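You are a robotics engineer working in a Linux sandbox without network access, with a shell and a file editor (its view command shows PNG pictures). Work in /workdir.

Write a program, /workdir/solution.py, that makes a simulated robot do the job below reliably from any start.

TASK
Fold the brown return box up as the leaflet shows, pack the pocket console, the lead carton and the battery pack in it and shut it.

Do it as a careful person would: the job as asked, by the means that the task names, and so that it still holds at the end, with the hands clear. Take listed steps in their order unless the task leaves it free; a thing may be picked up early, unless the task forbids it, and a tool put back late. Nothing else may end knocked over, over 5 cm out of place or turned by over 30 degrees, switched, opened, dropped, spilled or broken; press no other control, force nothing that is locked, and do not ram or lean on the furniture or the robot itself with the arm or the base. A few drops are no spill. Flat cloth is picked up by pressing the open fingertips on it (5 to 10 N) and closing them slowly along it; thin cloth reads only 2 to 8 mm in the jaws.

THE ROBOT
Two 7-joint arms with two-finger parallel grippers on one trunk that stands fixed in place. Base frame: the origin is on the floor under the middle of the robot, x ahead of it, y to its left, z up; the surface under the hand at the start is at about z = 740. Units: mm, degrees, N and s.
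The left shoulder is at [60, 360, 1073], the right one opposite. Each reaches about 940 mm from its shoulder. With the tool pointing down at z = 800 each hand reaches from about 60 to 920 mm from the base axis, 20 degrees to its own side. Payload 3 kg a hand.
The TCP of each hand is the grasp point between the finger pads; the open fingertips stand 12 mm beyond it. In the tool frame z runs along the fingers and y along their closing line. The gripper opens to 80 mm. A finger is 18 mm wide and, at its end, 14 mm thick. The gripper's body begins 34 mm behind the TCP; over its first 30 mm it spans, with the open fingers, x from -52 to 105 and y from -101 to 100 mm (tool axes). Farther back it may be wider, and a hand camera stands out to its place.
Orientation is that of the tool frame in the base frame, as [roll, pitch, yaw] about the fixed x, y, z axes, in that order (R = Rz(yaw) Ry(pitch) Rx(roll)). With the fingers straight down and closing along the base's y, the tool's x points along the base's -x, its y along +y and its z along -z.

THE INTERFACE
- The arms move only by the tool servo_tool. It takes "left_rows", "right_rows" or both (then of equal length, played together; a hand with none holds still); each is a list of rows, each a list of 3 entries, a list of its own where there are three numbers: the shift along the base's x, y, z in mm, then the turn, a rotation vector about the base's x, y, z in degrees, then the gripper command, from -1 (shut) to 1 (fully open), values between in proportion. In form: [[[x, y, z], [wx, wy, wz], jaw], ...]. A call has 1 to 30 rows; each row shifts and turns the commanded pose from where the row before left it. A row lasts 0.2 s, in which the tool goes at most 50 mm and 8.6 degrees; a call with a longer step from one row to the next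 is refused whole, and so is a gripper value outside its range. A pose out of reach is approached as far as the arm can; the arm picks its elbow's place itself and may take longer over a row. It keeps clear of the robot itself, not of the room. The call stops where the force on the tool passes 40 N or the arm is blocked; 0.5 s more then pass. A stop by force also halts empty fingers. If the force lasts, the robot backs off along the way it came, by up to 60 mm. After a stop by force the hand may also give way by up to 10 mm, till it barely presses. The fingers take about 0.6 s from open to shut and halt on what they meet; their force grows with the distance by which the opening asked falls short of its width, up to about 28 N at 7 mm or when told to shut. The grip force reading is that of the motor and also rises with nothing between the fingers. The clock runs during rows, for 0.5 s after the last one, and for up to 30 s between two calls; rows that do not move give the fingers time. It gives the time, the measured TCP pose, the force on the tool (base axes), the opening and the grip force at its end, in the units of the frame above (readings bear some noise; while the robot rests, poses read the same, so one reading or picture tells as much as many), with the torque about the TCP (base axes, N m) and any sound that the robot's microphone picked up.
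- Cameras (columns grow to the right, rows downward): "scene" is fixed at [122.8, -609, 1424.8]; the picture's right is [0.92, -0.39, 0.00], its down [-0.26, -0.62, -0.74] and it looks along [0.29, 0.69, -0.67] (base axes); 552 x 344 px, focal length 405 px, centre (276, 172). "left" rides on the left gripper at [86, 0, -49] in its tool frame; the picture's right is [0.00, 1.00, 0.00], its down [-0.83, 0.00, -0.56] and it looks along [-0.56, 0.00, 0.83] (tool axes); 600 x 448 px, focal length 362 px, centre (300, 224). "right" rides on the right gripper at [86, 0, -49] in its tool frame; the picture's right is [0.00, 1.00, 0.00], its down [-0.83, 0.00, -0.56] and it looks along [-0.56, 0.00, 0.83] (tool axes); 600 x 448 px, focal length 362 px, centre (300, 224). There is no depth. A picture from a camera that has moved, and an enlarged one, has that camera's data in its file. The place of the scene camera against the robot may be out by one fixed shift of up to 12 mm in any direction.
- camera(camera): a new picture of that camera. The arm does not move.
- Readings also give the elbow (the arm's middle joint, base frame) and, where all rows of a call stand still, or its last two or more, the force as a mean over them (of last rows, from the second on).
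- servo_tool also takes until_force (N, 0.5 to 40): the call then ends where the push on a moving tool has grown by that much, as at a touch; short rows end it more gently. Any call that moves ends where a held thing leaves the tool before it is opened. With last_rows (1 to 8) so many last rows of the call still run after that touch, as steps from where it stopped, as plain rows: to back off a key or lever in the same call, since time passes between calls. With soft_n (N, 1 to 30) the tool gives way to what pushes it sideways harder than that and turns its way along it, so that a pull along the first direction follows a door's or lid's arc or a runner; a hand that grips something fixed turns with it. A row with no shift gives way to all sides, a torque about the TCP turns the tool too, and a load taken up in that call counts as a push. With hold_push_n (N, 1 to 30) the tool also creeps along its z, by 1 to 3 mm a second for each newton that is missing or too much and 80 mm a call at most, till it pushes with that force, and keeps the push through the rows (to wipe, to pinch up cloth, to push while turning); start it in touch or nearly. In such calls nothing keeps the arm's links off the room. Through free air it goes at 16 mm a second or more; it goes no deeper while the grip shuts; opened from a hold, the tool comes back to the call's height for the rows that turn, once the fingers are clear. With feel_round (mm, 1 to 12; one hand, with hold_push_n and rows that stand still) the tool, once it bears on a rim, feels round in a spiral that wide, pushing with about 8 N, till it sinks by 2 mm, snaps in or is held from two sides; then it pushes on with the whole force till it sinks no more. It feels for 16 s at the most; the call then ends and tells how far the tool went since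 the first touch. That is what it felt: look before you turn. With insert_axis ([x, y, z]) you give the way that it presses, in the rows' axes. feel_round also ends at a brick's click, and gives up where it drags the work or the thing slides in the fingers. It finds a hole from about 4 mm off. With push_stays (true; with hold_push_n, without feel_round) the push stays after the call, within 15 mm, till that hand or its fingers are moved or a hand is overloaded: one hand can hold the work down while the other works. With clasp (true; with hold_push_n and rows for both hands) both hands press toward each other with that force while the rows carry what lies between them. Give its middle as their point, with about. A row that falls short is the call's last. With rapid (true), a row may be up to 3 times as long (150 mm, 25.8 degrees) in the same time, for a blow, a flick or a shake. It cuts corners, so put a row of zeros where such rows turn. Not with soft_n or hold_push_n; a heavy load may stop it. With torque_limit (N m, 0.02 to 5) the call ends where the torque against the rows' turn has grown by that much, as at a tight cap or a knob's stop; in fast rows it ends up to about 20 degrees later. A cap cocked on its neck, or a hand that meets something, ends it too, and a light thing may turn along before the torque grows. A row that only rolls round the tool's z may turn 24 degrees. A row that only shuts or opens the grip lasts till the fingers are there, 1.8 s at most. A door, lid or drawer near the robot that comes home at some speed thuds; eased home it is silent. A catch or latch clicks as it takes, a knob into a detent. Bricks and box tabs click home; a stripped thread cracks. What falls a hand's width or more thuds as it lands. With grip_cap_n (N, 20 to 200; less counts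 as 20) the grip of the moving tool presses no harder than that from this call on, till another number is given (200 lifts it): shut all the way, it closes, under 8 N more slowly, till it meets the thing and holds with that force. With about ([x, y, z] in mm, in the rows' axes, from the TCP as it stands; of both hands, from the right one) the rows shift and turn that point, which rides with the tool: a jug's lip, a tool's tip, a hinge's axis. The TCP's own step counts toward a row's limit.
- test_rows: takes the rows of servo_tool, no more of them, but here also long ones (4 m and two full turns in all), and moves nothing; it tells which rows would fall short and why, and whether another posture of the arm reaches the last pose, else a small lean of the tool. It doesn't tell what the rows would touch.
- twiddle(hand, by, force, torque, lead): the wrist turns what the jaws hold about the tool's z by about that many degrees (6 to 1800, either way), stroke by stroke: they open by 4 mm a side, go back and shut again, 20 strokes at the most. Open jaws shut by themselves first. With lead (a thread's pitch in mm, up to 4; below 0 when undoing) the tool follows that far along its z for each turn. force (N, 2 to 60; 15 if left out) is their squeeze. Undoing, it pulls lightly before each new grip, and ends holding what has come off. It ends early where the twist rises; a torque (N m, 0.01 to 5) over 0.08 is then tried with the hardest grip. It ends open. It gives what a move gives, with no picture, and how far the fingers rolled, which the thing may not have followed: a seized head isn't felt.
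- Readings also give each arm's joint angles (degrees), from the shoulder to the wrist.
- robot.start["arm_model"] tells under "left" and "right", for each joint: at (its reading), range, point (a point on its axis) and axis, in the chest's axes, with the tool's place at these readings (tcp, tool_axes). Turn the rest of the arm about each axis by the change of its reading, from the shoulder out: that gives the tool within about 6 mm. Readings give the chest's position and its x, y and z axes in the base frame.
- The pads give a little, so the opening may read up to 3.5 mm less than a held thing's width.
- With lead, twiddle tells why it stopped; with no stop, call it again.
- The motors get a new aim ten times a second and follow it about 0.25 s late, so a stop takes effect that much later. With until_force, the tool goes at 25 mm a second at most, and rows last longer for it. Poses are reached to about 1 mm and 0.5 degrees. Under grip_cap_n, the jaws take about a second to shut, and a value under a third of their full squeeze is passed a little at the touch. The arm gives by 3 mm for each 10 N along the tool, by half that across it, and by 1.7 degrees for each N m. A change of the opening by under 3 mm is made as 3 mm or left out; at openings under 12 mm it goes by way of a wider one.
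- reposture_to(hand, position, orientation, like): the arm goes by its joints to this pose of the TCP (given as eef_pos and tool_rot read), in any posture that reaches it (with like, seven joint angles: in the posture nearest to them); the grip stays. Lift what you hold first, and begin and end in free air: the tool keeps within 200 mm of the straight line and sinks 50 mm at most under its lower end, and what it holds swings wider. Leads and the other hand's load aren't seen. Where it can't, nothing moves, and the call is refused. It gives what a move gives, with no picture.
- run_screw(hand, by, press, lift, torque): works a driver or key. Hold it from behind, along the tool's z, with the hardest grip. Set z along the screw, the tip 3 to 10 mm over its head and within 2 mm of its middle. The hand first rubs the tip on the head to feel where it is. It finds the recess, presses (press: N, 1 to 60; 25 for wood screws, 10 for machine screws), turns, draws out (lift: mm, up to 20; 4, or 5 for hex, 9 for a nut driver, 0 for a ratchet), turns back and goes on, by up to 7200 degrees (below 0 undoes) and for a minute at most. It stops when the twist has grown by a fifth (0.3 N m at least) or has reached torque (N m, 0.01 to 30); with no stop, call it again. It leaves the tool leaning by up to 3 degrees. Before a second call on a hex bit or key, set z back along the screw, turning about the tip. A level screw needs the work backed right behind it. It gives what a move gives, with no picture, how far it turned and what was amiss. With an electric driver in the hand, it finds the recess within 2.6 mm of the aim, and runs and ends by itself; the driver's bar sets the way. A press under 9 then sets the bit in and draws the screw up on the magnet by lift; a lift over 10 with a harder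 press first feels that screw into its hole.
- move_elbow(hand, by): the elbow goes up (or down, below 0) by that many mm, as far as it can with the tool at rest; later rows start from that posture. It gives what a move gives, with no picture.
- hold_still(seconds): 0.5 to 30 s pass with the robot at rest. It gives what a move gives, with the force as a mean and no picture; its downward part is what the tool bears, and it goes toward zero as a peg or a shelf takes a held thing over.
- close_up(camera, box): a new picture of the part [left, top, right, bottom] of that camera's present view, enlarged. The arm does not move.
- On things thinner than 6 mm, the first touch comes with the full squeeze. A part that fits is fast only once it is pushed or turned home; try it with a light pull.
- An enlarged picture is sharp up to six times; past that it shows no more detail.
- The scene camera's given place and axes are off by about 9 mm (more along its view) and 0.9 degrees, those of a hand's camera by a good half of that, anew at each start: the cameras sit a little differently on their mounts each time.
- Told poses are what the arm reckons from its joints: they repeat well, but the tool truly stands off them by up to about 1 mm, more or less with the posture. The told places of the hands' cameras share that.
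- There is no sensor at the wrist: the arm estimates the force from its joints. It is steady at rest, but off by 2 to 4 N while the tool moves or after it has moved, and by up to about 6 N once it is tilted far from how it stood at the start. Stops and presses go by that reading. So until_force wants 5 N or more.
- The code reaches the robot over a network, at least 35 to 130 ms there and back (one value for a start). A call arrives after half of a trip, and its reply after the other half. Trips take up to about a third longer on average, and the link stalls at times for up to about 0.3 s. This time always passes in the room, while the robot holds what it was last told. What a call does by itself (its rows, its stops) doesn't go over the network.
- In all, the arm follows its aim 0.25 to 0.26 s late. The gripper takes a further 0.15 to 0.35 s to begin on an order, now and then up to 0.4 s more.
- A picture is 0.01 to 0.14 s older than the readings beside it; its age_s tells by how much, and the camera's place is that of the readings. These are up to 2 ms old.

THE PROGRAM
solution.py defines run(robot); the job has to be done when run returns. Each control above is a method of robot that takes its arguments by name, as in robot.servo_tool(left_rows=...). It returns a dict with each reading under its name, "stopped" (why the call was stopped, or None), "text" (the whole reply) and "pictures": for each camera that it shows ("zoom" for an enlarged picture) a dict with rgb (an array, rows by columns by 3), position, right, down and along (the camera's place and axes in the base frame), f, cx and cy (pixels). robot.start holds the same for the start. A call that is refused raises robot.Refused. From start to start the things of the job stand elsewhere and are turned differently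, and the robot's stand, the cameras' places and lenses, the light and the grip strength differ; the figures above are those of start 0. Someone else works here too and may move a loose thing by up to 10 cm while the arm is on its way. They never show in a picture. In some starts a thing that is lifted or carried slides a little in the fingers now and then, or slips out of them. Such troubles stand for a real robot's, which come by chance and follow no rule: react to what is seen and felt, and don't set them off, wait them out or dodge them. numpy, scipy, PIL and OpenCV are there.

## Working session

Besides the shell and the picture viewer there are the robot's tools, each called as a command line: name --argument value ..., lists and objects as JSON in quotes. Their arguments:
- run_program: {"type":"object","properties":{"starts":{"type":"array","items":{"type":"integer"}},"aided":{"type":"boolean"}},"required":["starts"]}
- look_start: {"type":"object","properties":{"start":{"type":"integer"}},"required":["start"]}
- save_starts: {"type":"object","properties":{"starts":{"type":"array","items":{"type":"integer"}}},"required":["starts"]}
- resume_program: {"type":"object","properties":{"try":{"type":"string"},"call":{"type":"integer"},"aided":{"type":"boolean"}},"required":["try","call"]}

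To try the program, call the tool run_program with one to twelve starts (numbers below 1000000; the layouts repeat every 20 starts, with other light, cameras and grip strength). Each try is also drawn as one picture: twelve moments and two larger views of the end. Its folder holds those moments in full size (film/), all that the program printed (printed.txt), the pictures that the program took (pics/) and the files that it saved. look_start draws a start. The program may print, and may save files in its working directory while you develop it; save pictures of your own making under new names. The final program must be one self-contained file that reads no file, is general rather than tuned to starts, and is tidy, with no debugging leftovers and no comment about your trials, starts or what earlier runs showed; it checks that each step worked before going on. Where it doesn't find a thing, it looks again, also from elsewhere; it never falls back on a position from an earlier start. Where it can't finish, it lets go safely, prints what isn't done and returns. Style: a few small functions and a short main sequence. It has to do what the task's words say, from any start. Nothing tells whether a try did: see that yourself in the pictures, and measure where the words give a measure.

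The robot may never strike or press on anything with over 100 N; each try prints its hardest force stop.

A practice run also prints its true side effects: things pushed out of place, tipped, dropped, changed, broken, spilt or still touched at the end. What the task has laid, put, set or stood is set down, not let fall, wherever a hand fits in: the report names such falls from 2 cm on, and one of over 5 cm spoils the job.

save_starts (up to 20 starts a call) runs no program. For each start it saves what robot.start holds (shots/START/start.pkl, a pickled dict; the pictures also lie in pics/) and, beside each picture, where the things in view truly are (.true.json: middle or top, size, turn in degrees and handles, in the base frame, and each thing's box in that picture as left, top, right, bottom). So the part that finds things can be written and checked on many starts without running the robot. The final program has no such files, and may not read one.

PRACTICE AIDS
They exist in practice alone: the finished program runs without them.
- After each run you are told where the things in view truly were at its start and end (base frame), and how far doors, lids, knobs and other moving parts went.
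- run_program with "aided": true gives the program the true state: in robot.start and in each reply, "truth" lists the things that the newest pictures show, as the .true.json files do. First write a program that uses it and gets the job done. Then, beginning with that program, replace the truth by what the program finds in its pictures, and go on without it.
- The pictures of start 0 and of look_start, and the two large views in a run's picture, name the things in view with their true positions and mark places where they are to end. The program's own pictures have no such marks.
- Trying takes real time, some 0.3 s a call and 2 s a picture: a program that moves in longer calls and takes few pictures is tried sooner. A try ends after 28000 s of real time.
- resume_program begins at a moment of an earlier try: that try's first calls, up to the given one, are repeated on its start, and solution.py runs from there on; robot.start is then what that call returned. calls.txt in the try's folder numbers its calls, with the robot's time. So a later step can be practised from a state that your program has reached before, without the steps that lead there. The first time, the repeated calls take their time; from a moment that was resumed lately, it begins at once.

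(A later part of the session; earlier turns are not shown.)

View /workdir/runs/049_start5/film.png

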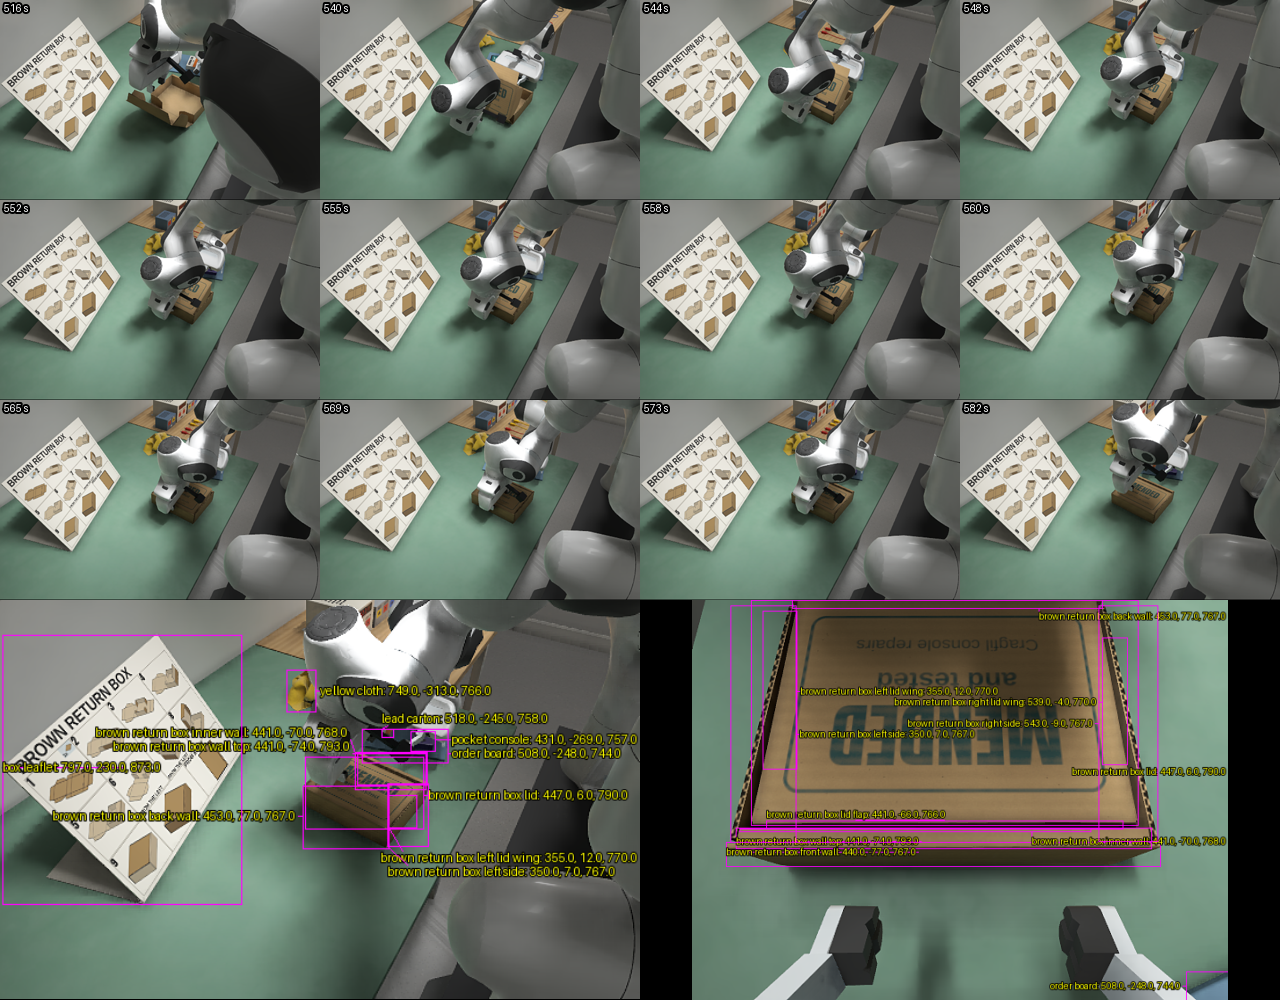

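```bash
cd /workdir && for r in 018 026; do echo == $r; sed -n '3,40p' runs/${r}_start5/solution.py; cut -c1-200 runs/${r}_start5/log.txt | tail -22; done
```

```text
== 018
def run(robot):
    b=Bot(robot); b.frame(); b.pic('scene'); b.show('start')
    RL,RR=tool(-90,35),tool(90,35)
    far=Fold((96.5,12),0,51.5,RL); near=Fold((-96.5,-12),180,51.5,RR)
    mv(b,left=[far.P(60,150)],right=[TP((0,-25,150),RR)])
    pin(b,'right',0,-25,RR)
    lift(b,'left',far,cam='scene'); mv(b,left=[far.P(50,40),far.P(50,80)]); b.show('far')
    unpin(b,'right'); mv(b,right=[near.P(60,80)]); pin(b,'left',0,25,RL)
    lift(b,'right',near,cam='scene'); mv(b,right=[near.P(58,25)]); unpin(b,'left')
    mv(b,left=[far.P(58,80),far.P(58,7)],right=[near.P(58,7)]); b.pic('scene'); b.show('both')
    for a0,a1 in ((10,90),(100,140)):
        mv(b,mm=8,left=[far.arc(a,10) for a in range(a0,a1+1,10)],right=[near.arc(a,10) for a in range(a0,a1+1,10)]); b.show(f'sq{a1}')
    b.hold(6); b.pic('scene'); b.show('held'); joints(b)
    mv(b,mm=10,left=[far.arc(a,10) for a in range(130,65,-10)]+[far.P(25,110)],right=[near.arc(a,10) for a in range(130,65,-10)]+[near.P(25,110)])
    b.pic('scene'); b.show('done'); log(time.time()-b.t0)
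#12 lifted20 t=16.6 l:[156.5  11.2  31.8] F[ 4.9 -0.1 -3.6] o0.0 sR=19 | [468.0, 64.0, 741.0] y-12.0 t0
#14 lifted30 t=18.3 l:[153.7  11.   40.1] F[ 4.5  0.4 -2.7] o0.0 sR=29 | [468.0, 64.0, 741.0] y-12.0 t0
#16 lifted40 t=19.9 l:[149.   11.2  46.7] F[ 6.1 -0.4 -1.6] o0.0 sR=38 | [468.0, 64.0, 741.0] y-12.0 t0
#18 released t=21.9 l:[169.4  10.4  16.5] F[-1.9 -0.3  0.6] o0.0 sR=14 | [468.0, 64.0, 741.0] y-12.0 t0
#19 raised t=25.7 l:[133.4   9.8  54.8] F[ 2.3  0.8 -2.2] o0.0 sR=63 | [468.0, 64.0, 741.0] y-12.0 t0
#20 far t=27.0 l:[159.4  10.1  95.3] F[-0.1  0.4 -0.1] o0.0 r:[ -1.1 -25.2  17.6] F[-3.1 -0.9 20.7] o80.1 sR=28 | [468.0, 64.0, 741.0] y-12.0 t0
#27 preload3 t=38.2 l:[ 0.1 23.5 17.8] F[-4.8  0.  16.1] o80.1 r:[-161.3  -11.9   15.3] F[-4.8  0.3  6.8] o0.0 sR=28 | [469.0, 64.0, 741.0] y-12.0 t0
#28 preload5 t=39.1 l:[ 1.2 23.7 17.9] F[-3.  -0.8 17.9] o79.8 r:[-159.7  -11.9   15.2] F[-5.9 -0.   5.9] o0.0 sR=28 | [470.0, 64.0, 741.0] y-12.0 t0
#29 preload7 t=40.0 l:[ 1.8 24.1 18. ] F[-1.2 -1.6 17. ] o79.8 r:[-158.5  -12.1   15.2] F[-6.8  1.2  3.1] o0.0 sR=28 | [471.0, 64.0, 741.0] y-11.0 t0
#31 lifted10 t=41.4 r:[-157.6  -12.2   21.6] F[-6.5 -0.5 -0.2] o0.0 sL=7 sR=28 | [472.0, 64.0, 741.0] y-11.0 t0
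#33 lifted20 t=43.0 r:[-156.   -12.3   28.1] F[-6.8 -0.4  0.1] o0.0 sL=15 sR=28 | [472.0, 64.0, 741.0] y-11.0 t0
#35 lifted30 t=44.7 r:[-153.2  -12.2   36.1] F[-5.9 -0.4  1.1] o0.0 sL=24 sR=28 | [472.0, 64.0, 741.0] y-11.0 t0
#37 lifted40 t=46.3 r:[-149.1  -12.3   43.1] F[-7.6 -0.8  1.1] o0.0 sL=34 sR=28 | [472.0, 64.0, 741.0] y-11.0 t0
#39 released t=48.3 r:[-170.   -12.4   16.3] F[0.9 1.3 4.2] o0.0 sL=12 sR=28 | [472.0, 64.0, 741.0] y-11.0 t0
#40 raised t=52.2 r:[-134.9  -12.    53.8] F[-2.2  2.1  0.1] o0.0 sL=58 sR=28 | [472.0, 64.0, 741.0] y-11.0 t0
#44 both t=57.2 l:[168.6  10.   22.8] F[-0.2  1.  -0.9] o0.0 r:[-168.7  -11.9   22.1] F[1.4 1.8 3.1] o0.0 sL=26 sR=28 | [471.0, 64.0, 742.0] y-11.0 t0
#45 sq90 t=60.2 l:[112.8  10.6  59. ] F[ 3.1  0.3 -1.5] o0.0 r:[-112.8  -11.8   57.9] F[-2.4  2.3  2.6] o0.0 sL=80 sR=98 bw=-1 | [476.0, 63.0, 747.0] y-11.0 t0
#46 sq140 t=61.9 l:[80.8 10.5 46.5] F[4.2 0.1 1.9] o0.0 r:[-82.4 -12.1  44.7] F[-6.5  0.6  3.7] o0.0 sL=135 sR=135 ebL=-1 | [469.0, 65.0, 741.0] y-10.0 t0
#48 held t=68.5 l:[80.7 10.7 46.3] F[3.9 0.2 1.2] o0.0 r:[-81.6 -11.6  44.6] F[-5.3  0.8  2.7] o0.0 sL=136 sR=136 efR=-2 ebL=-2 ebR=-2 | [469.0, 65.0, 741.0] y-10.0 t0
   J [13.5, 33.9, 13.8, 120.1, 57.6, 31.5, 51.3] [35.6, 31.4, 19.4, 123.6, 127.8, 7.8, 25.0]
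#50 done t=72.3 l:[134.8  10.5 126. ] F[-0.4  0.7 -1.3] o0.0 r:[-134.7  -12.5  125.4] F[0.1 0.8 1.6] o0.0 sL=80 sR=79 efL=-1 efR=-1 ebL=-1 ebR=-1 | [469.0, 65.0, 742.0] y-11.0 t0
103.78692698478699
== 026
def run(robot):
    b=Bot(robot); b.frame(); b.c[:2]=[469,63]; b.B=Rz(-12); b.show('start')
    RL,RR=tool(-90,35),tool(90,35)
    far=Fold((96.5,12),0,51.5,RL); near=Fold((-96.5,-12),180,51.5,RR)
    def sq(As,d=10,mm=8): mv(b,mm=mm,left=[far.arc(a,d) for a in As],right=[near.arc(a,d) for a in As])
    for top in (146,153,160):
        sq(range(90,141,10)); sq([top],mm=1.5); b.pic('scene'); b.show(f'sq{top}')
        b.hold(8); b.pic('scene'); b.show('held')
        sq(range(140,65,-10),mm=10); b.pic('scene'); b.show('back')
    mv(b,mm=10,left=[far.P(25,110)],right=[near.P(25,110)])
    b.pic('scene'); b.show('done'); log(time.time()-b.t0)
#0 start t=60.2 l:[112.7  10.4  59.1] F[ 3.1  0.3 -1.5] o0.0 r:[-113.   -12.    58.2] F[-2.4  2.3  2.6] o0.0 sL=80 sR=98 bw=-1 | [476.0, 63.0, 747.0] y-11.0 t0
#3 sq146 t=63.3 l:[78.4 12.1 43.4] F[8.5 0.8 2.9] o0.0 r:[-79.5 -11.6  42.5] F[-7.7 -0.3  4.9] o0.0 sL=139 sR=139 efR=-4 ebL=-5 ebR=-4 | [469.0, 66.0, 741.0] y-10.0 t0
#5 held t=72.1 l:[78.  12.3 42.7] F[6.2 1.2 3.2] o0.0 r:[-79.2 -11.4  41.9] F[-6.1 -0.2  3.9] o0.0 sL=141 sR=140 efR=-9 ebL=-10 ebR=-9 | [469.0, 66.0, 741.0] y-10.0 t0
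#7 back t=75.3 l:[125.3  11.2  54.9] F[-1.   0.3 -1.1] o0.0 r:[-125.3  -11.4   55.1] F[1.8 1.2 2.6] o0.0 sL=84 sR=83 efR=-1 ebL=-1 ebR=-1 | [470.0, 65.0, 742.0] y-10.0 t0
#10 sq153 t=79.6 l:[76.4 11.8 41.8] F[ 5.1 -0.4  9.6] o0.0 r:[-76.4 -11.5  40.3] F[-9.5  0.5 12.6] o0.0 sL=143 sR=141 efR=-9 ebL=-12 ebR=-9 | [469.0, 65.0, 741.0] y-9.0 t0
#12 held t=88.4 l:[75.3 11.7 40.2] F[ 3.3 -0.2  6.8] o0.0 r:[-75.4 -11.2  39. ] F[-6.2  1.6  8.7] o0.0 sL=146 sR=145 efR=-19 ebL=-24 ebR=-20 | [469.0, 65.0, 741.0] y-9.0 t0
#14 back t=90.8 l:[125.1  12.1  55.5] F[-1.3  0.2 -1. ] o0.0 r:[-124.4  -11.6   54.8] F[1.2 1.8 4.1] o0.0 sL=87 sR=86 efR=-7 ebL=-10 ebR=-7 | [469.0, 65.0, 742.0] y-9.0 t0
#17 sq160 t=95.7 l:[74.1 12.2 38.9] F[ 5.6 -2.6 12.9] o0.0 r:[-74.  -11.8  37.8] F[-5.1 -0.8 15.7] o0.0 sL=147 sR=145 efR=-19 ebL=-23 ebR=-19 | [469.0, 65.0, 741.0] y-8.0 t0
#19 held t=104.5 l:[73.4 12.3 37.4] F[ 4.4 -2.2  9.8] o0.0 r:[-72.8 -11.6  35.9] F[-3.4  0.4 11.6] o0.0 sL=151 sR=149 efR=-30 ebL=-39 ebR=-30 | [469.0, 65.0, 741.0] y-8.0 t0
#21 back t=107.1 l:[125.5  12.5  54.8] F[-1.5 -0.   0. ] o0.0 r:[-124.9  -12.2   55.1] F[0.8 0.8 3. ] o0.0 sL=90 sR=89 efR=-13 ebL=-18 ebR=-14 | [469.0, 64.0, 742.0] y-8.0 t0
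#23 done t=110.3 l:[133.8  12.1 124.9] F[-1.6  0.1 -1.4] o0.0 r:[-134.5  -12.7  125.5] F[0.5 0.9 2.1] o0.0 sL=90 sR=89 efL=-18 efR=-13 ebL=-18 ebR=-14 | [469.0, 64.0, 742.0] y-8.0 t0
82.13394618034363
```

```bash
cd /workdir && for r in 039 040; do echo == $r; sed -n '3,40p' runs/${r}_start5/solution.py; done; cut -c1-170 runs/040_start5/log.txt | tail -22; python3 - <<'EOF'
import pickle,numpy as np
for s in range(0,20,3):
    d=pickle.load(open(f'shots/{s}/start.pkl','rb'))
    print(s,d['chest position'] if 'chest position' in d else [k for k in d], d['left_eef_pos'],d['right_eef_pos'],{k:round(float(v['f']),1) for k,v in d['pictures'].items()})
print(d['arm_model']['left'])
EOF
```

```text
== 039
RL=tool(-90,30); RR=tool(90,30)
def run(robot):
    b=Bot(robot); b.pic('scene'); b.frame(); b.show('start')
    b.cmd['right']=(b.cmd['right'][0]-[0,0,5],b.cmd['right'][1])
    unpin(b,'right',20); b.pic('scene'); b.frame(); pin(b,'right',-60,185,RR,d=8,up=20); b.show('pinned')
    fR=Fold((91.5,215),0,45,RL).pad(); fL=Fold((-91.5,195),180,45,RR)
    mv(b,left=[TP((130,330,150),RL),fR.P(60,100)])
    lift(b,'left',fR,cam='scene'); b.show('both'); mv(b,mm=15,left=[fR.P(60,40),fR.P(60,110)]); unpin(b,'right',100)
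    b.pic('scene'); b.frame(); b.show('far rest')
    mv(b,right=[fL.P(55,100)]); pin(b,'left',0,215,RL,up=80); b.show('pinned')
    lift(b,'right',fL,cam='scene'); mv(b,mm=15,right=[fL.P(60,40),fL.P(60,60)]); unpin(b,'left',100)
    b.pic('scene'); b.frame(); b.show('near rest')
    fR=Fold((91.5,212),0,45,tool(180,25),gap=20); fL=Fold((-91.5,200),180,45,RR)
    mv(b,left=[fR.P(60,100),fR.P(56,10)],right=[fL.P(60,60),fL.P(56,8)])
    for A in (np.arange(15,61,15),np.arange(70,121,10),np.arange(130,151,10)):
        mv(b,mm=6,left=[fR.arc(a,10) for a in A],right=[fL.arc(a,10) for a in A]); b.pic('scene'); b.show(f'sq{A[-1]}')
    b.hold(6); b.pic('scene'); b.show('held')
    A=np.arange(140,69,-10); mv(b,mm=10,left=[fR.arc(a,9) for a in A],right=[fL.arc(a,9) for a in A])
    mv(b,left=[fR.P(30,110)],right=[fL.P(30,110)]); b.pic('scene'); b.pic('left'); b.pic('right'); b.show('rest'); joints(b)
    mv(b,right=[TP((-100,-50,200),RR)]); mv(b,left=[TP((20,260,170),tool(180),jaw=1)]); mv(b,right=[TP((0,-80,170),tool(90,100))]); b.pic('right'); joints(b)
    log(b.st['left_eef_pos'],b.st['left_tool_rot'])
== 040
RL=tool(-90,30); RR=tool(90,30)
def run(robot):
    b=Bot(robot); b.pic('scene'); b.frame(); b.show('start')
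    b.cmd['right']=(b.cmd['right'][0]-[0,0,5],b.cmd['right'][1])
    unpin(b,'right',100); b.pic('scene'); b.frame()
    fR=Fold((91.5,215),0,45,RL).pad(); fL=Fold((-91.5,195),180,45,RR)
    mv(b,right=[fL.P(55,100)]); mv(b,left=[TP((0,300,150),RL)]); pin(b,'left',0,215,RL,up=80); b.show('pinned')
    lift(b,'right',fL,cam='scene'); mv(b,mm=15,right=[fL.P(60,40),fL.P(60,100)]); unpin(b,'left',100)
    b.pic('scene'); b.frame(); b.show('near rest')
    mv(b,left=[fR.P(60,100)]); pin(b,'right',-55,185,RR,d=8,up=80); b.show('pinned')
    lift(b,'left',fR,cam='scene'); mv(b,mm=15,left=[fR.P(60,40),fR.P(60,70)])
    fR=Fold((91.5,215),0,45,tool(180,20),gap=20)
    mv(b,left=[fR.P(60,70),fR.P(56,10)])
    for A in (np.arange(15,61,15),np.arange(70,121,10),np.arange(130,151,10),[156]):
        mv(b,mm=6,left=[fR.arc(a,9) for a in A]); b.pic('scene'); b.show(f'far{A[-1]}')
    mv(b,mm=15,right=[TP((-55,175,60),RR),TP((-150,175,60),RR,jaw=-1),fL.P(56,60),fL.P(56,8)])
    for A in (np.arange(15,61,15),np.arange(70,121,10),np.arange(130,151,10),[156]):
        mv(b,mm=6,right=[fL.arc(a,9) for a in A]); b.pic('scene'); b.show(f'near{A[-1]}')
    b.hold(6); b.pic('scene'); b.show('held')
    A=np.arange(140,69,-10); mv(b,mm=10,left=[fR.arc(a,9) for a in A],right=[fL.arc(a,9) for a in A])
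    mv(b,left=[fR.P(30,110)],right=[fL.P(30,110)]); b.pic('scene'); b.pic('left'); b.pic('right'); b.show('rest'); joints(b)
#22 released t=371.5 r:[-160.5  197.7   14.6] F[-0.4  1.5  2.1] o0.0 wL=11 fl=53 | [427.0, 0.0, 742.0] y0.0 t0
#23 raised t=375.3 r:[-129.2  196.9   45.6] F[-3.9  2.   0. ] o0.0 wL=60 fl=53 | [427.0, 0.0, 742.0] y0.0 t0
#26 near rest t=379.4 l:[  1.1 212.9 108.8] F[-0.9  0.8 -1.4] o80.1 r:[-166.8  197.   113.2] F[0.4 0.4 1.3] o0.0 wL=27 fl=53 | [427.0, 0.0, 742.0] y0.0 t0
#29 pinned t=385.1 l:[112.6 212.5 114.7] F[ 0.3  1.7 -1.5] o80.1 r:[-56.6 187.6  17.3] F[-3.6 -0.5 19.9] o80.1 fl=53 | [427.0, 0.0, 742.0] y0.0 t0
#34 preload7 2.8 t=391.1 l:[ 96.5 213.2  16.9] F[10.6  0.4  4.2] o80.1 r:[-56.7 187.7  17.2] F[-4.1 -0.5 20.8] o80.1 fl=53 | [427.0, 0.0, 742.0] y0.0 t0
#36 lifted10 t=392.6 l:[ 95.2 213.9  22.5] F[ 9.9  0.9 -2.6] o80.1 wR=8 fl=53 | [427.0, 0.0, 742.0] y0.0 t0
#38 lifted20 t=394.2 l:[ 93.9 214.3  28.5] F[10.4  1.8 -3.3] o80.1 wR=16 fl=53 | [427.0, 0.0, 742.0] y0.0 t0
#40 lifted30 t=395.8 l:[ 91.9 213.9  35.4] F[ 7.9  1.4 -1.1] o80.1 wR=24 fl=53 | [427.0, 0.0, 742.0] y0.0 t0
#42 lifted40 t=397.5 l:[ 87.4 213.8  42.2] F[ 9.6  2.4 -0.6] o80.1 wR=35 fl=53 | [427.0, 0.0, 742.0] y0.0 t0
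#44 released t=399.5 l:[105.4 212.7  17.6] F[-1.8  1.   3.4] o79.8 wR=12 fl=53 | [427.0, 0.0, 742.0] y0.0 t0
#45 raised t=403.3 l:[ 73.4 212.8  49.2] F[ 2.8  1.1 -2.8] o80.1 wR=63 fl=53 | [427.0, 0.0, 742.0] y0.0 t0
#49 far60 t=412.3 l:[124.  214.1  38.4] F[ 2.9 -0.6 -1.9] o19.6 r:[-57.8 188.   17.3] F[-5.1 -0.4 20.8] o80.1 wR=61 fl=53 | [427.0, 0.0, 742.0] y0.0 t0
#51 far120 t=415.4 l:[ 88.6 213.9  41. ] F[ 4.7 -0.4  1.3] o19.6 r:[-57.7 188.   17.3] F[-5.1 -0.4 21.5] o80.1 wR=120 fl=53 | [427.0, 0.0, 742.0] y0.0 t0
#53 far150 t=417.4 l:[ 75.2 214.   28.8] F[ 3.7 -1.1  3.7] o19.9 r:[-57.7 188.   17.3] F[-5.1 -0.5 21. ] o80.1 wR=150 fl=53 | [427.0, 0.0, 742.0] y0.0 t0
#55 far156 t=418.5 l:[ 73.2 213.7  25.7] F[2.7 0.1 3.5] o19.6 r:[-57.7 188.   17.3] F[-5.4 -0.5 21.4] o80.1 wR=156 fl=53 | [427.0, 0.0, 742.0] y0.0 t0
#58 near60 t=425.6 l:[ 74.  214.2  25.5] F[3.8 1.4 3.2] o19.6 r:[-129.4  197.9   45.8] F[-4.3  1.4  2.6] o0.0 wL=45 wR=160 fl=53 | [434.0, 0.0, 742.0] y0.0 t0
#60 near120 t=428.8 l:[ 72.6 214.3  25.2] F[1.5 1.1 3.8] o19.6 r:[-90.3 196.9  46.3] F[ 0.4 -0.6  3.5] o0.0 wL=18 wR=165 fl=53 | [439.0, -1.0, 742.0] y0.0 t0
#62 near150 t=430.8 l:[ 72.5 214.3  25.2] F[1.4 1.  4. ] o19.6 r:[-77.2 196.5  34.1] F[0.2 1.9 2.3] o0.0 wL=18 wR=165 fl=53 | [439.0, -1.0, 742.0] y0.0 t0
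#64 near156 t=431.8 l:[ 72.5 214.3  25.2] F[1.4 1.  4. ] o19.6 r:[-75.1 197.2  31.4] F[0.7 0.6 2. ] o0.0 wL=18 wR=165 fl=53 | [439.0, -1.0, 742.0] y0.0 t0
#66 held t=438.6 l:[ 72.5 214.3  25.2] F[1.5 0.7 3.7] o19.6 r:[-75.3 197.1  31.3] F[0.8 0.7 2. ] o0.0 wL=18 wR=165 fl=53 | [439.0, -1.0, 742.0] y0.0 t0
#71 rest t=442.4 l:[134.5 214.2 117. ] F[0.5 0.1 0.3] o19.6 r:[-137.4  196.6  122.7] F[0.3 2.1 3.5] o0.0 ebL=80 ebR=78 wL=18 wR=99 fl=53 | [447.0, 6.0, 742.0] y-5.0 t0
   J [-37.3, 39.6, 55.5, 116.0, -29.2, 64.2, 35.3] [65.9, 24.2, 7.1, 125.4, 69.5, 6.3, 93.8]
0 [0.1, 0.0, 1073.0] [611.1, 205.3, 1076.8] [488.8, -233.8, 1056.1] {'scene': 405.0, 'right': 361.6, 'left': 361.6}
3 [-0.0, 0.1, 1072.9] [546.3, 235.8, 1035.7] [630.0, -265.3, 1047.1] {'scene': 310.4, 'right': 361.6, 'left': 361.6}
6 [0.1, 0.1, 1073.0] [657.3, 28.5, 977.4] [447.8, -398.4, 1079.1] {'scene': 472.6, 'right': 361.6, 'left': 361.6}
9 [-0.1, 0.1, 1073.0] [502.3, 182.2, 1056.9] [622.8, -308.1, 988.9] {'scene': 363.2, 'right': 361.6, 'left': 361.6}
12 [-0.1, 0.2, 1073.1] [580.9, 130.0, 1028.5] [580.6, -386.1, 986.0] {'scene': 472.6, 'right': 361.6, 'left': 361.6}
15 [-0.1, -0.0, 1073.2] [621.6, 231.2, 987.5] [616.7, -316.2, 990.0] {'scene': 472.6, 'right': 361.6, 'left': 361.6}
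18 [0.1, -0.1, 1073.1] [550.6, 215.3, 1045.8] [637.2, -225.4, 1064.7] {'scene': 472.6, 'right': 361.6, 'left': 361.6}
{'at': [11.41, -4.54, 4.96, 127.79, 0.5, 56.75, 16.2], 'range': [[-164.0, 164.0], [-99.0, 99.0], [-164.0, 164.0], [6.0, 174.0], [-164.0, 164.0], [-33.0, 179.0], [-209.0, 119.0]], 'point': [[60.0, 360.0, 0.0], [60.0, 360.0, 0.0], [35.5, 364.9, 315.0], [114.4, 341.7, 321.5], [466.2, 239.5, 179.9], [466.2, 239.5, 179.9], [550.7, 215.1, 72.9]], 'axis': [[0.0, 0.0, -1.0], [0.1979, 0.9802, 0.0], [0.0776, -0.0157, -0.9969], [0.2817, 0.9595, 0.0068], [-0.8033, 0.2319, 0.5485], [0.2771, 0.9608, -0.0005], [0.0004, 0.0004, 1.0]], 'slides': [False, False, False, False, False, False, False], 'tcp': [550.6, 215.0, -27.1], 'tool_axes': [[-1.0, -0.002, 0.0004], [-0.002, 1.0, -0.0004], [-0.0004, -0.0004, -1.0]]}
```

```bash
cd /workdir && cat tmp/mont.py | head -30; python3 tmp/mont.py tmp/m.png 5 0.5 $(for s in $(seq 0 19); do ls shots/$s/pics/*left.png; done); python3 tmp/mont.py tmp/m2.png 5 0.5 $(for s in $(seq 0 19); do ls shots/$s/pics/*right.png; done); python3 - <<'EOF'
import json,glob,collections
S=collections.defaultdict(set)
for s in range(20):
    for f in glob.glob(f'shots/{s}/pics/*.true.json'):
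        for t in json.load(open(f))['things']:
            if 'size' in t: S[t['name']].add((tuple(t['size']),tuple(t.get('foot_top_z',[]))))
for k,v in S.items(): print(k,v)
EOF
```

```text
import sys
from PIL import Image, ImageDraw
out=sys.argv[1]; cols=int(sys.argv[2]); scale=float(sys.argv[3]); files=sys.argv[4:]
ims=[]
for f in files:
    rot=f.startswith('r:')
    f=f[2:] if rot else f
    im=Image.open(f).convert('RGB')
    if rot: im=im.rotate(180)
    im=im.resize((int(im.width*scale),int(im.height*scale)),Image.LANCZOS)
    ImageDraw.Draw(im).text((3,3),f.split('/')[-1],fill=(255,255,0))
    ims.append(im)
w=max(i.width for i in ims); h=max(i.height for i in ims)
M=Image.new('RGB',(w*cols,h*((len(ims)+cols-1)//cols)))
for k,i in enumerate(ims): M.paste(i,((k%cols)*w,(k//cols)*h))
M.save(out)
brown return box {((193.0, 153.0, 3.0), (740.0, 743.0))}
pocket console {((112.0, 54.0, 18.0), (748.0, 766.0))}
brown return box inside {((166.0, 116.0), ())}
lead carton {((85.0, 42.0, 20.0), (748.0, 768.0))}
battery pack {((58.0, 44.0, 17.0), (748.0, 765.0))}
box leaflet {((420.0, 193.0, 265.0), (740.0, 1005.0))}
order board {((150.0, 280.0, 8.0), (740.0, 748.0))}
red power plug {((13.0, 13.0, 50.0), (740.0, 753.0))}
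```

View /workdir/tmp/m.png

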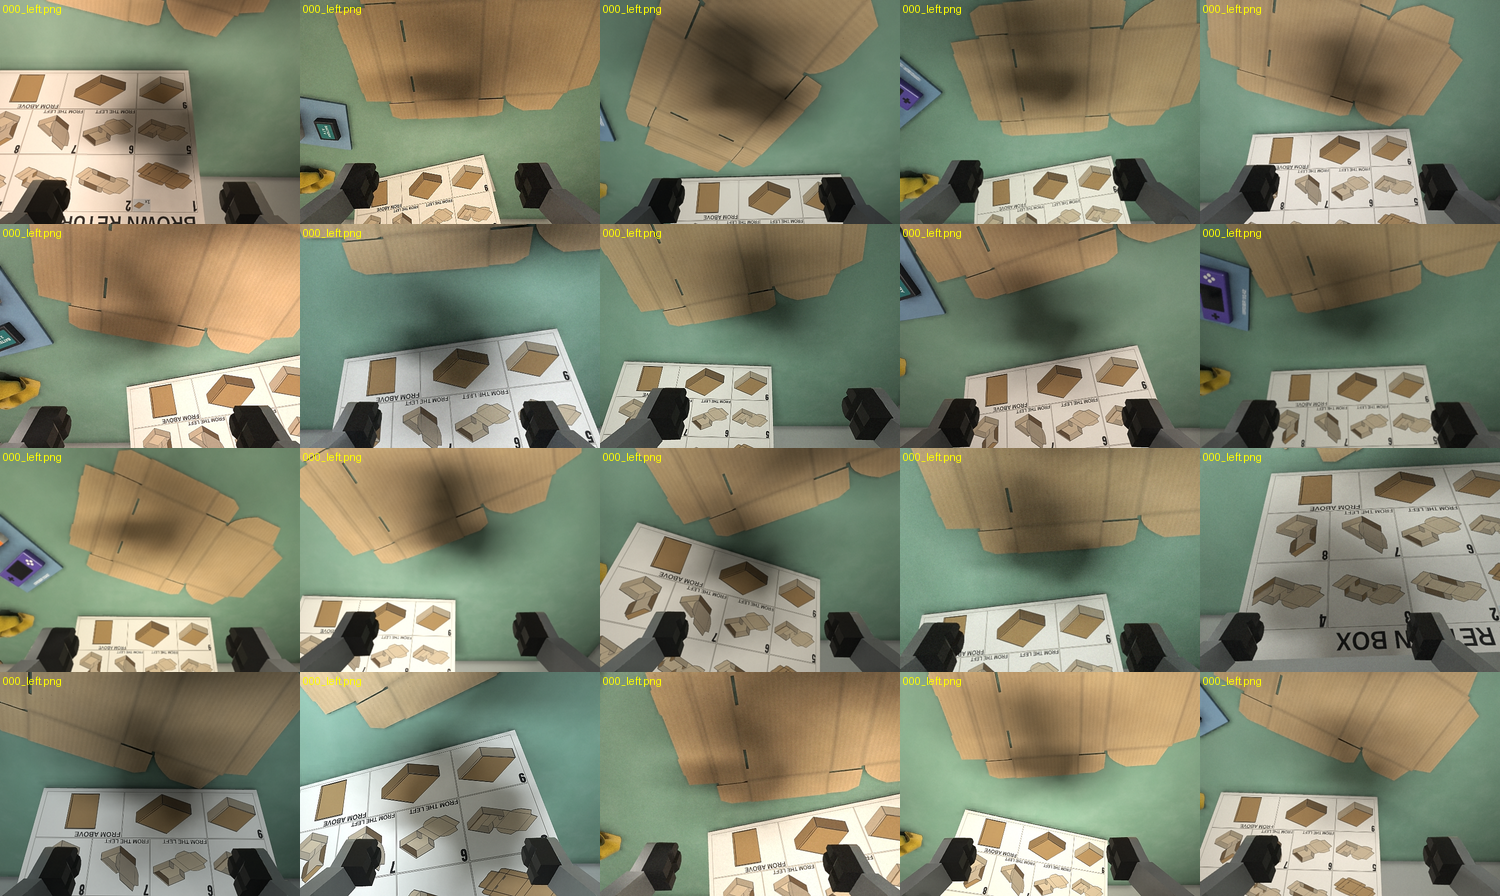

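View /workdir/tmp/m2.png

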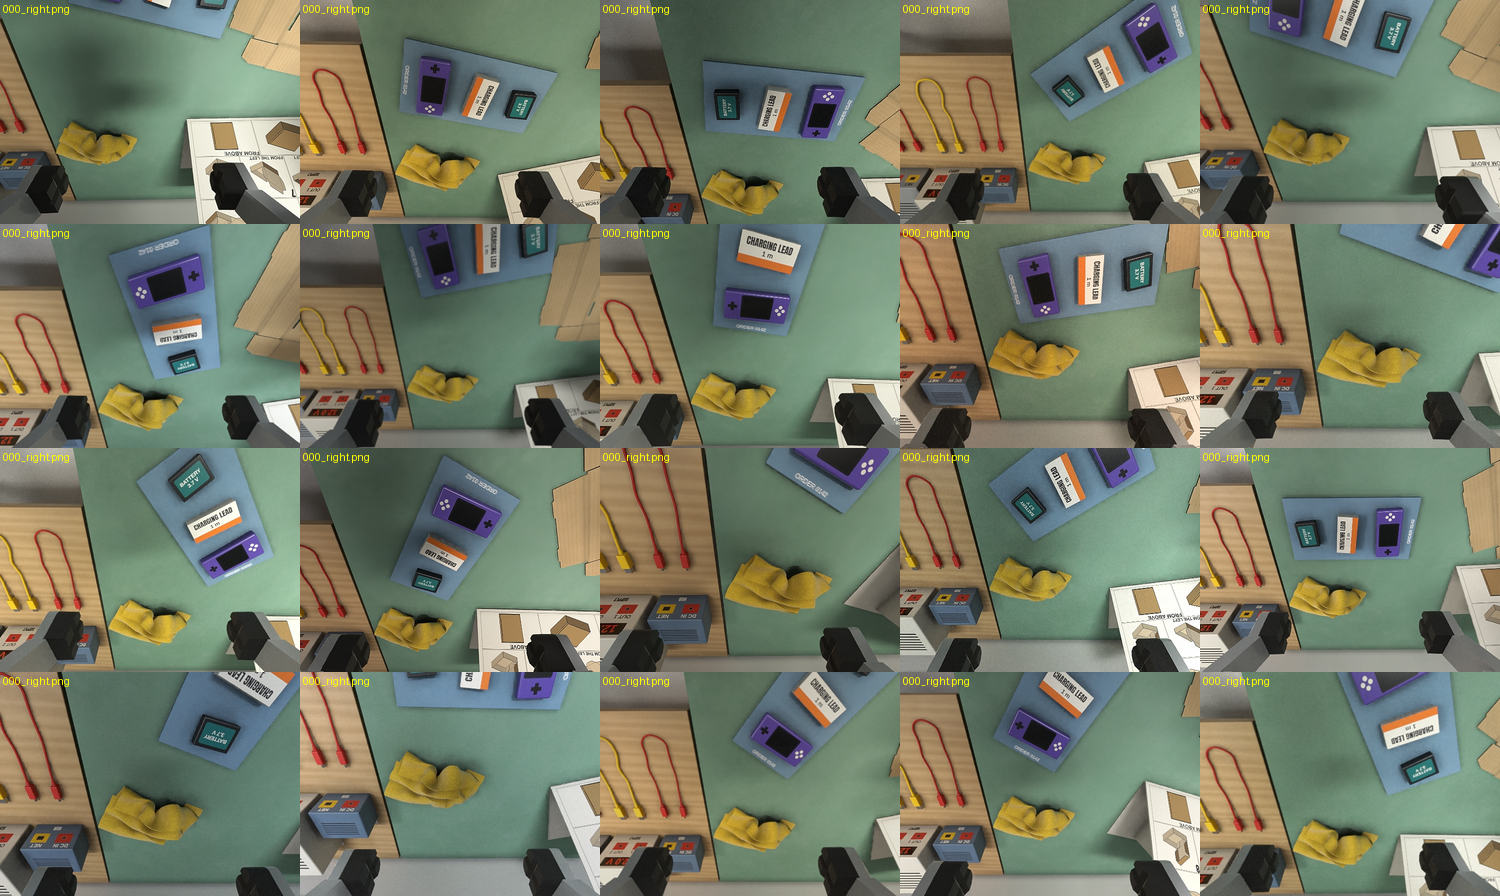

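```bash
cd /workdir && for r in 027 028 030 031; do echo == $r; sed -n '3,40p' runs/${r}_start5/solution.py | cut -c1-220; done; cut -c1-190 runs/028_start5/log.txt | sed -E 's/ (sL|sR|eb.)=[-0-9]+//g; s/l:\[[^]]*\] F\[[^]]*\] o[0-9.]+ //' | tail -22;  cut -c1-220 runs/030_start5/log.txt runs/031_start5/log.txt| sed -E 's/ (eb.)=[-0-9]+//g; s/l:\[[^]]*\] F\[[^]]*\] o[0-9.]+ //' | tail -28
```

```text
== 027
def run(robot):
    b=Bot(robot); b.frame(); b.show('start')
    RL,RR,V=tool(-90,35),tool(90,35),tool(180)
    mv(b,right=[TP((0,-160,110),RR)],left=[TP((100,100,150),V)]); pin(b,'right',0,-160,RR,d=5)
    ear(b,'left',1,1);  mv(b,left=[TP((-60,100,90),V)]); ear(b,'left',-1,1)
    mv(b,left=[TP((0,200,110),RL)]); unpin(b,'right',100); pin(b,'left',0,200,RL,d=5)
    ear(b,'right',-1,-1); mv(b,right=[TP((60,-100,90),V)]); ear(b,'right',1,-1)
    unpin(b,'left',40); b.pic('scene'); b.frame(); b.show('ears')
    roll_front(b)
    log(time.time()-b.t0)
== 028
def run(robot):
    b=Bot(robot); b.frame(); b.show('start')
    roll_front(b)
    log(time.time()-b.t0)
== 030
def run(robot):
    b=Bot(robot); b.pic('scene'); b.frame(); b.show('start')
    U=-15
    def O(v,z,roll,w,jaw=None,u=U): return TP((u,v,z),tool(180,0,roll),(0,w/2,0),w/40-1 if jaw is None else jaw)
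    b.jaw['right']=22/40-1
    mv(b,left=[here(b,'left',15),TP((0,200,80),tool(-90,45))]); b.pic('scene'); b.show('left away')
    log(O(-78,30,0,22)[0])
    mv(b,mm=4,deg=3,right=[O(-80,32,15,26)]); b.pic('scene'); b.show('rolled',['right'])
    for roll,w in ((15,20),(10,16),(5,13),(0,10),(-4,10),(0,10)):
        mv(b,mm=4,deg=2,right=[O(-80,32,roll,w,-1)]); b.pic('scene'); b.show(f'pinch {roll}',['right'])
    b.hold(2); b.pic('scene'); b.show('held')
    mv(b,right=[here(b,'right',0,.2)]); b.pic('scene'); b.show('open')
    mv(b,right=[here(b,'right',70)]); b.pic('scene'); b.show('up')
    b.pic('right'); b.pic('left'); b.show('up')
== 031
def run(robot):
    b=Bot(robot); b.pic('scene'); b.frame(); b.show('start')
    R=tool(180)
    def P(z,v=-69,u=-15): return TP((u,v,z),R,(0,0,12),-1)
    mv(b,right=[P(90),P(60)]); b.pic('scene'); b.show('above',['right'])
    for z in (56,54,52,50,48,46):
        mv(b,mm=1,right=[P(z)]); log([k for k in b.st if k not in robot.start]); b.pic('scene'); b.show(f'press {z}',['right'])
    log(b.st['text'])
    mv(b,right=[P(100)]); b.pic('scene'); b.show('up')
    b.hold(5); b.pic('scene'); b.show('up')
    Rl=tool(-90,50)
    mv(b,right=[TP((0,-200,150),R)],left=[TP((0,30,70),tool(-90,0))]); b.pic('left'); b.show('look')
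    mv(b,left=[TP((0,-20,90),tool(90,0))]) if 0 else None
    b.r.close_up(camera='left',box=[100,0,500,300])
#0 start t=210.0 r:[ 54.2 -76.3  90.4] F[-2.5 -0.1  1.2] o23.8 efL=82 efR=82 | [469.0, 64.0, 742.0] y-8.0 t0
#3 pinned t=214.3 r:[ -15.5 -227.9   17.1] F[ 0.4 -0.   2.4] o35.8 efL=82 efR=82 | [469.0, 64.0, 741.0] y-8.0 t0
#4 low t=216.1 r:[ -15.4 -219.2   11.8] F[-0.9 -2.   3.1] o35.6 efL=82 efR=82 | [470.0, 64.0, 741.0] y-8.0 t0
#5 preload4 t=217.4 r:[ -14.8 -214.2   11.8] F[-1.7 -6.8  3.1] o34.2 efL=82 efR=82 | [470.0, 65.0, 741.0] y-8.0 t0
#7 lift t=221.8 r:[ -14.2 -193.5   61.4] F[-2.4 -6.2  4.1] o34.4 efL=82 efR=82 fw=7 wt=30 iw=15 | [471.0, 66.0, 741.0] y-8.0 t0
#9 rest t=224.2 r:[ -15.  -223.4   15. ] F[-0.5  0.2  2.7] o35.8 efL=82 efR=82 wt=10 | [471.0, 66.0, 741.0] y-8.0 t0
#11 roll t=226.9 r:[ -14.6 -201.1   46.2] F[-0.7 -4.3  0.7] o34.7 efL=82 efR=82 fw=6 wt=24 iw=9 | [471.0, 66.0, 741.0] y-8.0 t0
#13 roll t=230.5 r:[ -14.6 -140.    77.5] F[ 0.2 -3.4  2.7] o35.3 efL=83 efR=83 fw=38 wt=56 iw=11 | [471.0, 66.0, 741.0] y-8.0 t0
#15 roll t=232.8 r:[ -14.9 -104.3   72.7] F[ 1.3 -1.5  4.3] o56.0 efL=87 efR=87 fw=67 wt=59 iw=10 | [471.0, 66.0, 741.0] y-8.0 t0
#17 roll t=234.4 r:[-14.7 -86.9  66.6] F[-0.2 -0.6  5.3] o56.3 efL=88 efR=88 fw=79 wt=60 iw=9 | [471.0, 66.0, 741.0] y-8.0 t0
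#19 roll t=235.8 r:[-15.  -76.6  61. ] F[ 0.8 -0.3  6.3] o56.3 efL=89 efR=89 fw=87 wt=63 iw=9 | [471.0, 66.0, 741.0] y-8.0 t0
#21 roll t=237.6 r:[-14.2 -68.4  63. ] F[-1.5 -0.5  5.3] o39.8 efL=94 efR=93 fw=90 wt=64 iw=9 | [471.0, 66.0, 741.0] y-8.0 t0
#23 roll t=239.2 r:[-14.3 -64.5  56.2] F[0.7 0.1 7.1] o37.0 efR=94 fw=91 wt=82 iw=10 | [471.0, 66.0, 741.0] y-8.0 t0
#25 roll t=240.7 r:[-14.  -63.5  52.6] F[ 0.   0.4 10.4] o37.0 efR=94 fw=91 wt=83 iw=23 | [471.0, 66.0, 741.0] y-8.0 t0
#27 roll t=242.1 r:[-13.7 -61.5  45.2] F[-1.7  0.2  7.7] o34.4 efR=93 fw=90 wt=86 iw=40 | [471.0, 66.0, 741.0] y-8.0 t0
#29 roll t=243.5 r:[-13.2 -61.9  33.4] F[-1.1 -6.  11. ] o34.4 efR=90 fw=88 wt=88 iw=56 | [471.0, 66.0, 741.0] y-8.0 t0
  TXT stopped in row 2 (right hand): the held thing left the tool; the commanded pose is now the measured one
#30 STOPPED t=245.3 r:[-14.  -65.9  30.5] F[-0.3 -0.5  1.5] o22.1 efR=90 fw=89 wt=94 iw=65 | [471.0, 66.0, 741.0] y-8.0 t0
#11 press 50 t=271.8 r:[-14.4 -68.4  65.7] F[-0.9  0.3 11.1] o0.0 sL=90 sR=90 efL=90 fw=90 wt=81 iw=98 | [470.0, 55.0, 742.0] y-8.0 t0
[]
#13 press 48 t=273.0 r:[-14.  -68.3  65.4] F[-0.5  0.1 14.2] o0.0 sL=90 sR=90 efL=90 fw=90 wt=81 iw=98 | [470.0, 55.0, 742.0] y-8.0 t0
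[]
#15 press 46 t=274.4 r:[-14.  -68.4  64.7] F[-1.8 -1.5 21.2] o0.0 sL=90 sR=90 efL=90 fw=90 wt=85 iw=94 | [470.0, 55.0, 742.0] y-8.0 t0
time_s: 274.4
left_eef_pos: [488.9, 193.7, 802.0]
left_tool_rot: [-180.0, -45.3, -97.7]
left_force: [-1.5, 1.3, -0.9]
left_ft_torque: [-0.02, 0.02, 0.03]
left_opening: 28.0
left_finger_force: 0.2
left_joint angles: [14.5, 22.4, -4.7, 137.3, 74.0, 49.6, 27.4]
left_elbow: [252.0, 316.9, 1334.1]
right_eef_pos: [446.6, -10.8, 804.7]
right_tool_rot: [180.0, 0.1, 171.9]
right_force: [-2.0, -1.2, 21.2]
right_ft_torque: [0.01, -0.08, 0.09]
right_opening: 0.0
right_finger_force: 19.1
right_joint angles: [104.5, 46.8, -59.2, 127.4, 63.1, 44.5, 9.1]
right_elbow: [64.1, -91.0, 1258.8]
right joints allow a turn about the tool's z of: [110.0, -300.0]
chest position: [-0.3, -0.0, 1073.0]
chest axes: [[1.0, 0.0, 0.0003], [0.0, 1.0, 0.0], [-0.0003, 0.0, 1.0]]
#17 up t=275.6 r:[-15.1 -69.1 112. ] F[ 0.3 -0.8  1.7] o0.0 sL=90 sR=90 efL=90 fw=90 wt=85 iw=94 | [470.0, 55.0, 742.0] y-8.0 t0
#19 up t=281.5 r:[-15.  -69.1 111.9] F[-0.8 -0.2  1.9] o0.0 sL=90 sR=90 efL=90 fw=90 wt=85 iw=94 | [470.0, 55.0, 742.0] y-8.0 t0
#21 look t=283.9 r:[  -9.2 -199.8  161.3] F[-0.8 -0.5  2.3] o0.0 sL=90 sR=90 efL=90 fw=90 wt=85 iw=94 | [470.0, 55.0, 742.0] y-8.0 t0
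```

```bash
cd /workdir && cat tmp/geo.py | head -60; cat tmp/ortho.py; cat runs/003_start0/pics/003_left.json; python3 - <<'EOF'
import pickle
d=pickle.load(open('/workdir/shots/0/start.pkl','rb'))
print([k for k in d]); print({k:(v if k!='rgb' else (v.shape,v.dtype)) for k,v in d['pictures']['left'].items()})
EOF
```

```text
import json,numpy as np,collections
acc=collections.defaultdict(list)
for s in range(20):
    T={}
    for c in ['scene','left','right']:
        for t in json.load(open(f'shots/{s}/pics/000_{c}.true.json'))['things']:
            T[t['name']]=t
    b=T['brown return box']; c=np.array(b['centre']); a=np.radians(b['yaw'])
    R=np.array([[np.cos(a),np.sin(a),0],[-np.sin(a),np.cos(a),0],[0,0,1]])
    for n,t in T.items():
        if 'pivot' in t:
            acc[n+' pivot'].append(R@(np.array(t['pivot'])-c)); acc[n+' centre'].append(R@(np.array(t['centre'])-c))
            if 'handles' in t: acc[n+' handle'].append(R@(np.array(t['handles'][0])-c))
    if 'brown return box inside' in T: acc['inside'].append(R@(np.array(T['brown return box inside']['top'])-c))
for k in sorted(acc): print(k[17:] if len(k)>17 else k,len(acc[k]),np.mean(acc[k],0).round(1))
import json,numpy as np,cv2,sys
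def ortho(path,c,yaw,z,u0,u1,v0,v1,res):
    J=json.load(open(path+'.json')); im=cv2.imread(path+'.png')
    a=np.radians(yaw); U,V=np.meshgrid(np.arange(u0,u1,res),np.arange(v1,v0,-res))
    P=np.stack([c[0]+U*np.cos(a)-V*np.sin(a),c[1]+U*np.sin(a)+V*np.cos(a),np.full_like(U,z,dtype=float)],-1)-J['position']
    d=P@J['along']; x=P@J['right']/d*J['f']+J['cx']-.5; y=P@J['down']/d*J['f']+J['cy']-.5
    return cv2.remap(im,x.astype('f4'),y.astype('f4'),cv2.INTER_CUBIC)
if __name__=='__main__':
    P='runs/004_start0/pics/'
    o=ortho(P+'020_left',(416,124),-12.8,742.5,-170,170,-210,340,0.5)
    cv2.imwrite('tmp/o.png',np.hstack([o,ortho(P+'030_left',(416,124),-12.8,742.5,-170,170,-210,340,0.5)]))
{"position": [303.7, 79.8, 1105.0], "right": [-0.0006, 1.0, 0.0029], "down": [0.6496, -0.0018, 0.7603], "along": [0.7603, 0.0023, -0.6496], "f": 361.6, "cx": 300.0, "cy": 224.0, "age_s": 0.031}['stopped', 'text', 'time_s', 'left_eef_pos', 'left_tool_rot', 'left_force', 'left_ft_torque', 'left_opening', 'left_finger_force', 'left_joint angles', 'left_elbow', 'right_eef_pos', 'right_tool_rot', 'right_force', 'right_ft_torque', 'right_opening', 'right_finger_force', 'right_joint angles', 'right_elbow', 'chest position', 'chest axes', 'pictures', 'arm_model']
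{'position': array([ 525.2,  205.1, 1126. ]), 'right': array([-9.0e-04,  1.0e+00,  2.9e-03]), 'down': array([ 0.828 , -0.001 ,  0.5606]), 'along': array([ 0.5606,  0.0029, -0.828 ]), 'f': 361.6, 'cx': 300.0, 'cy': 224.0, 'age_s': 0.04, 'rgb': ((448, 600, 3), dtype('uint8'))}
```

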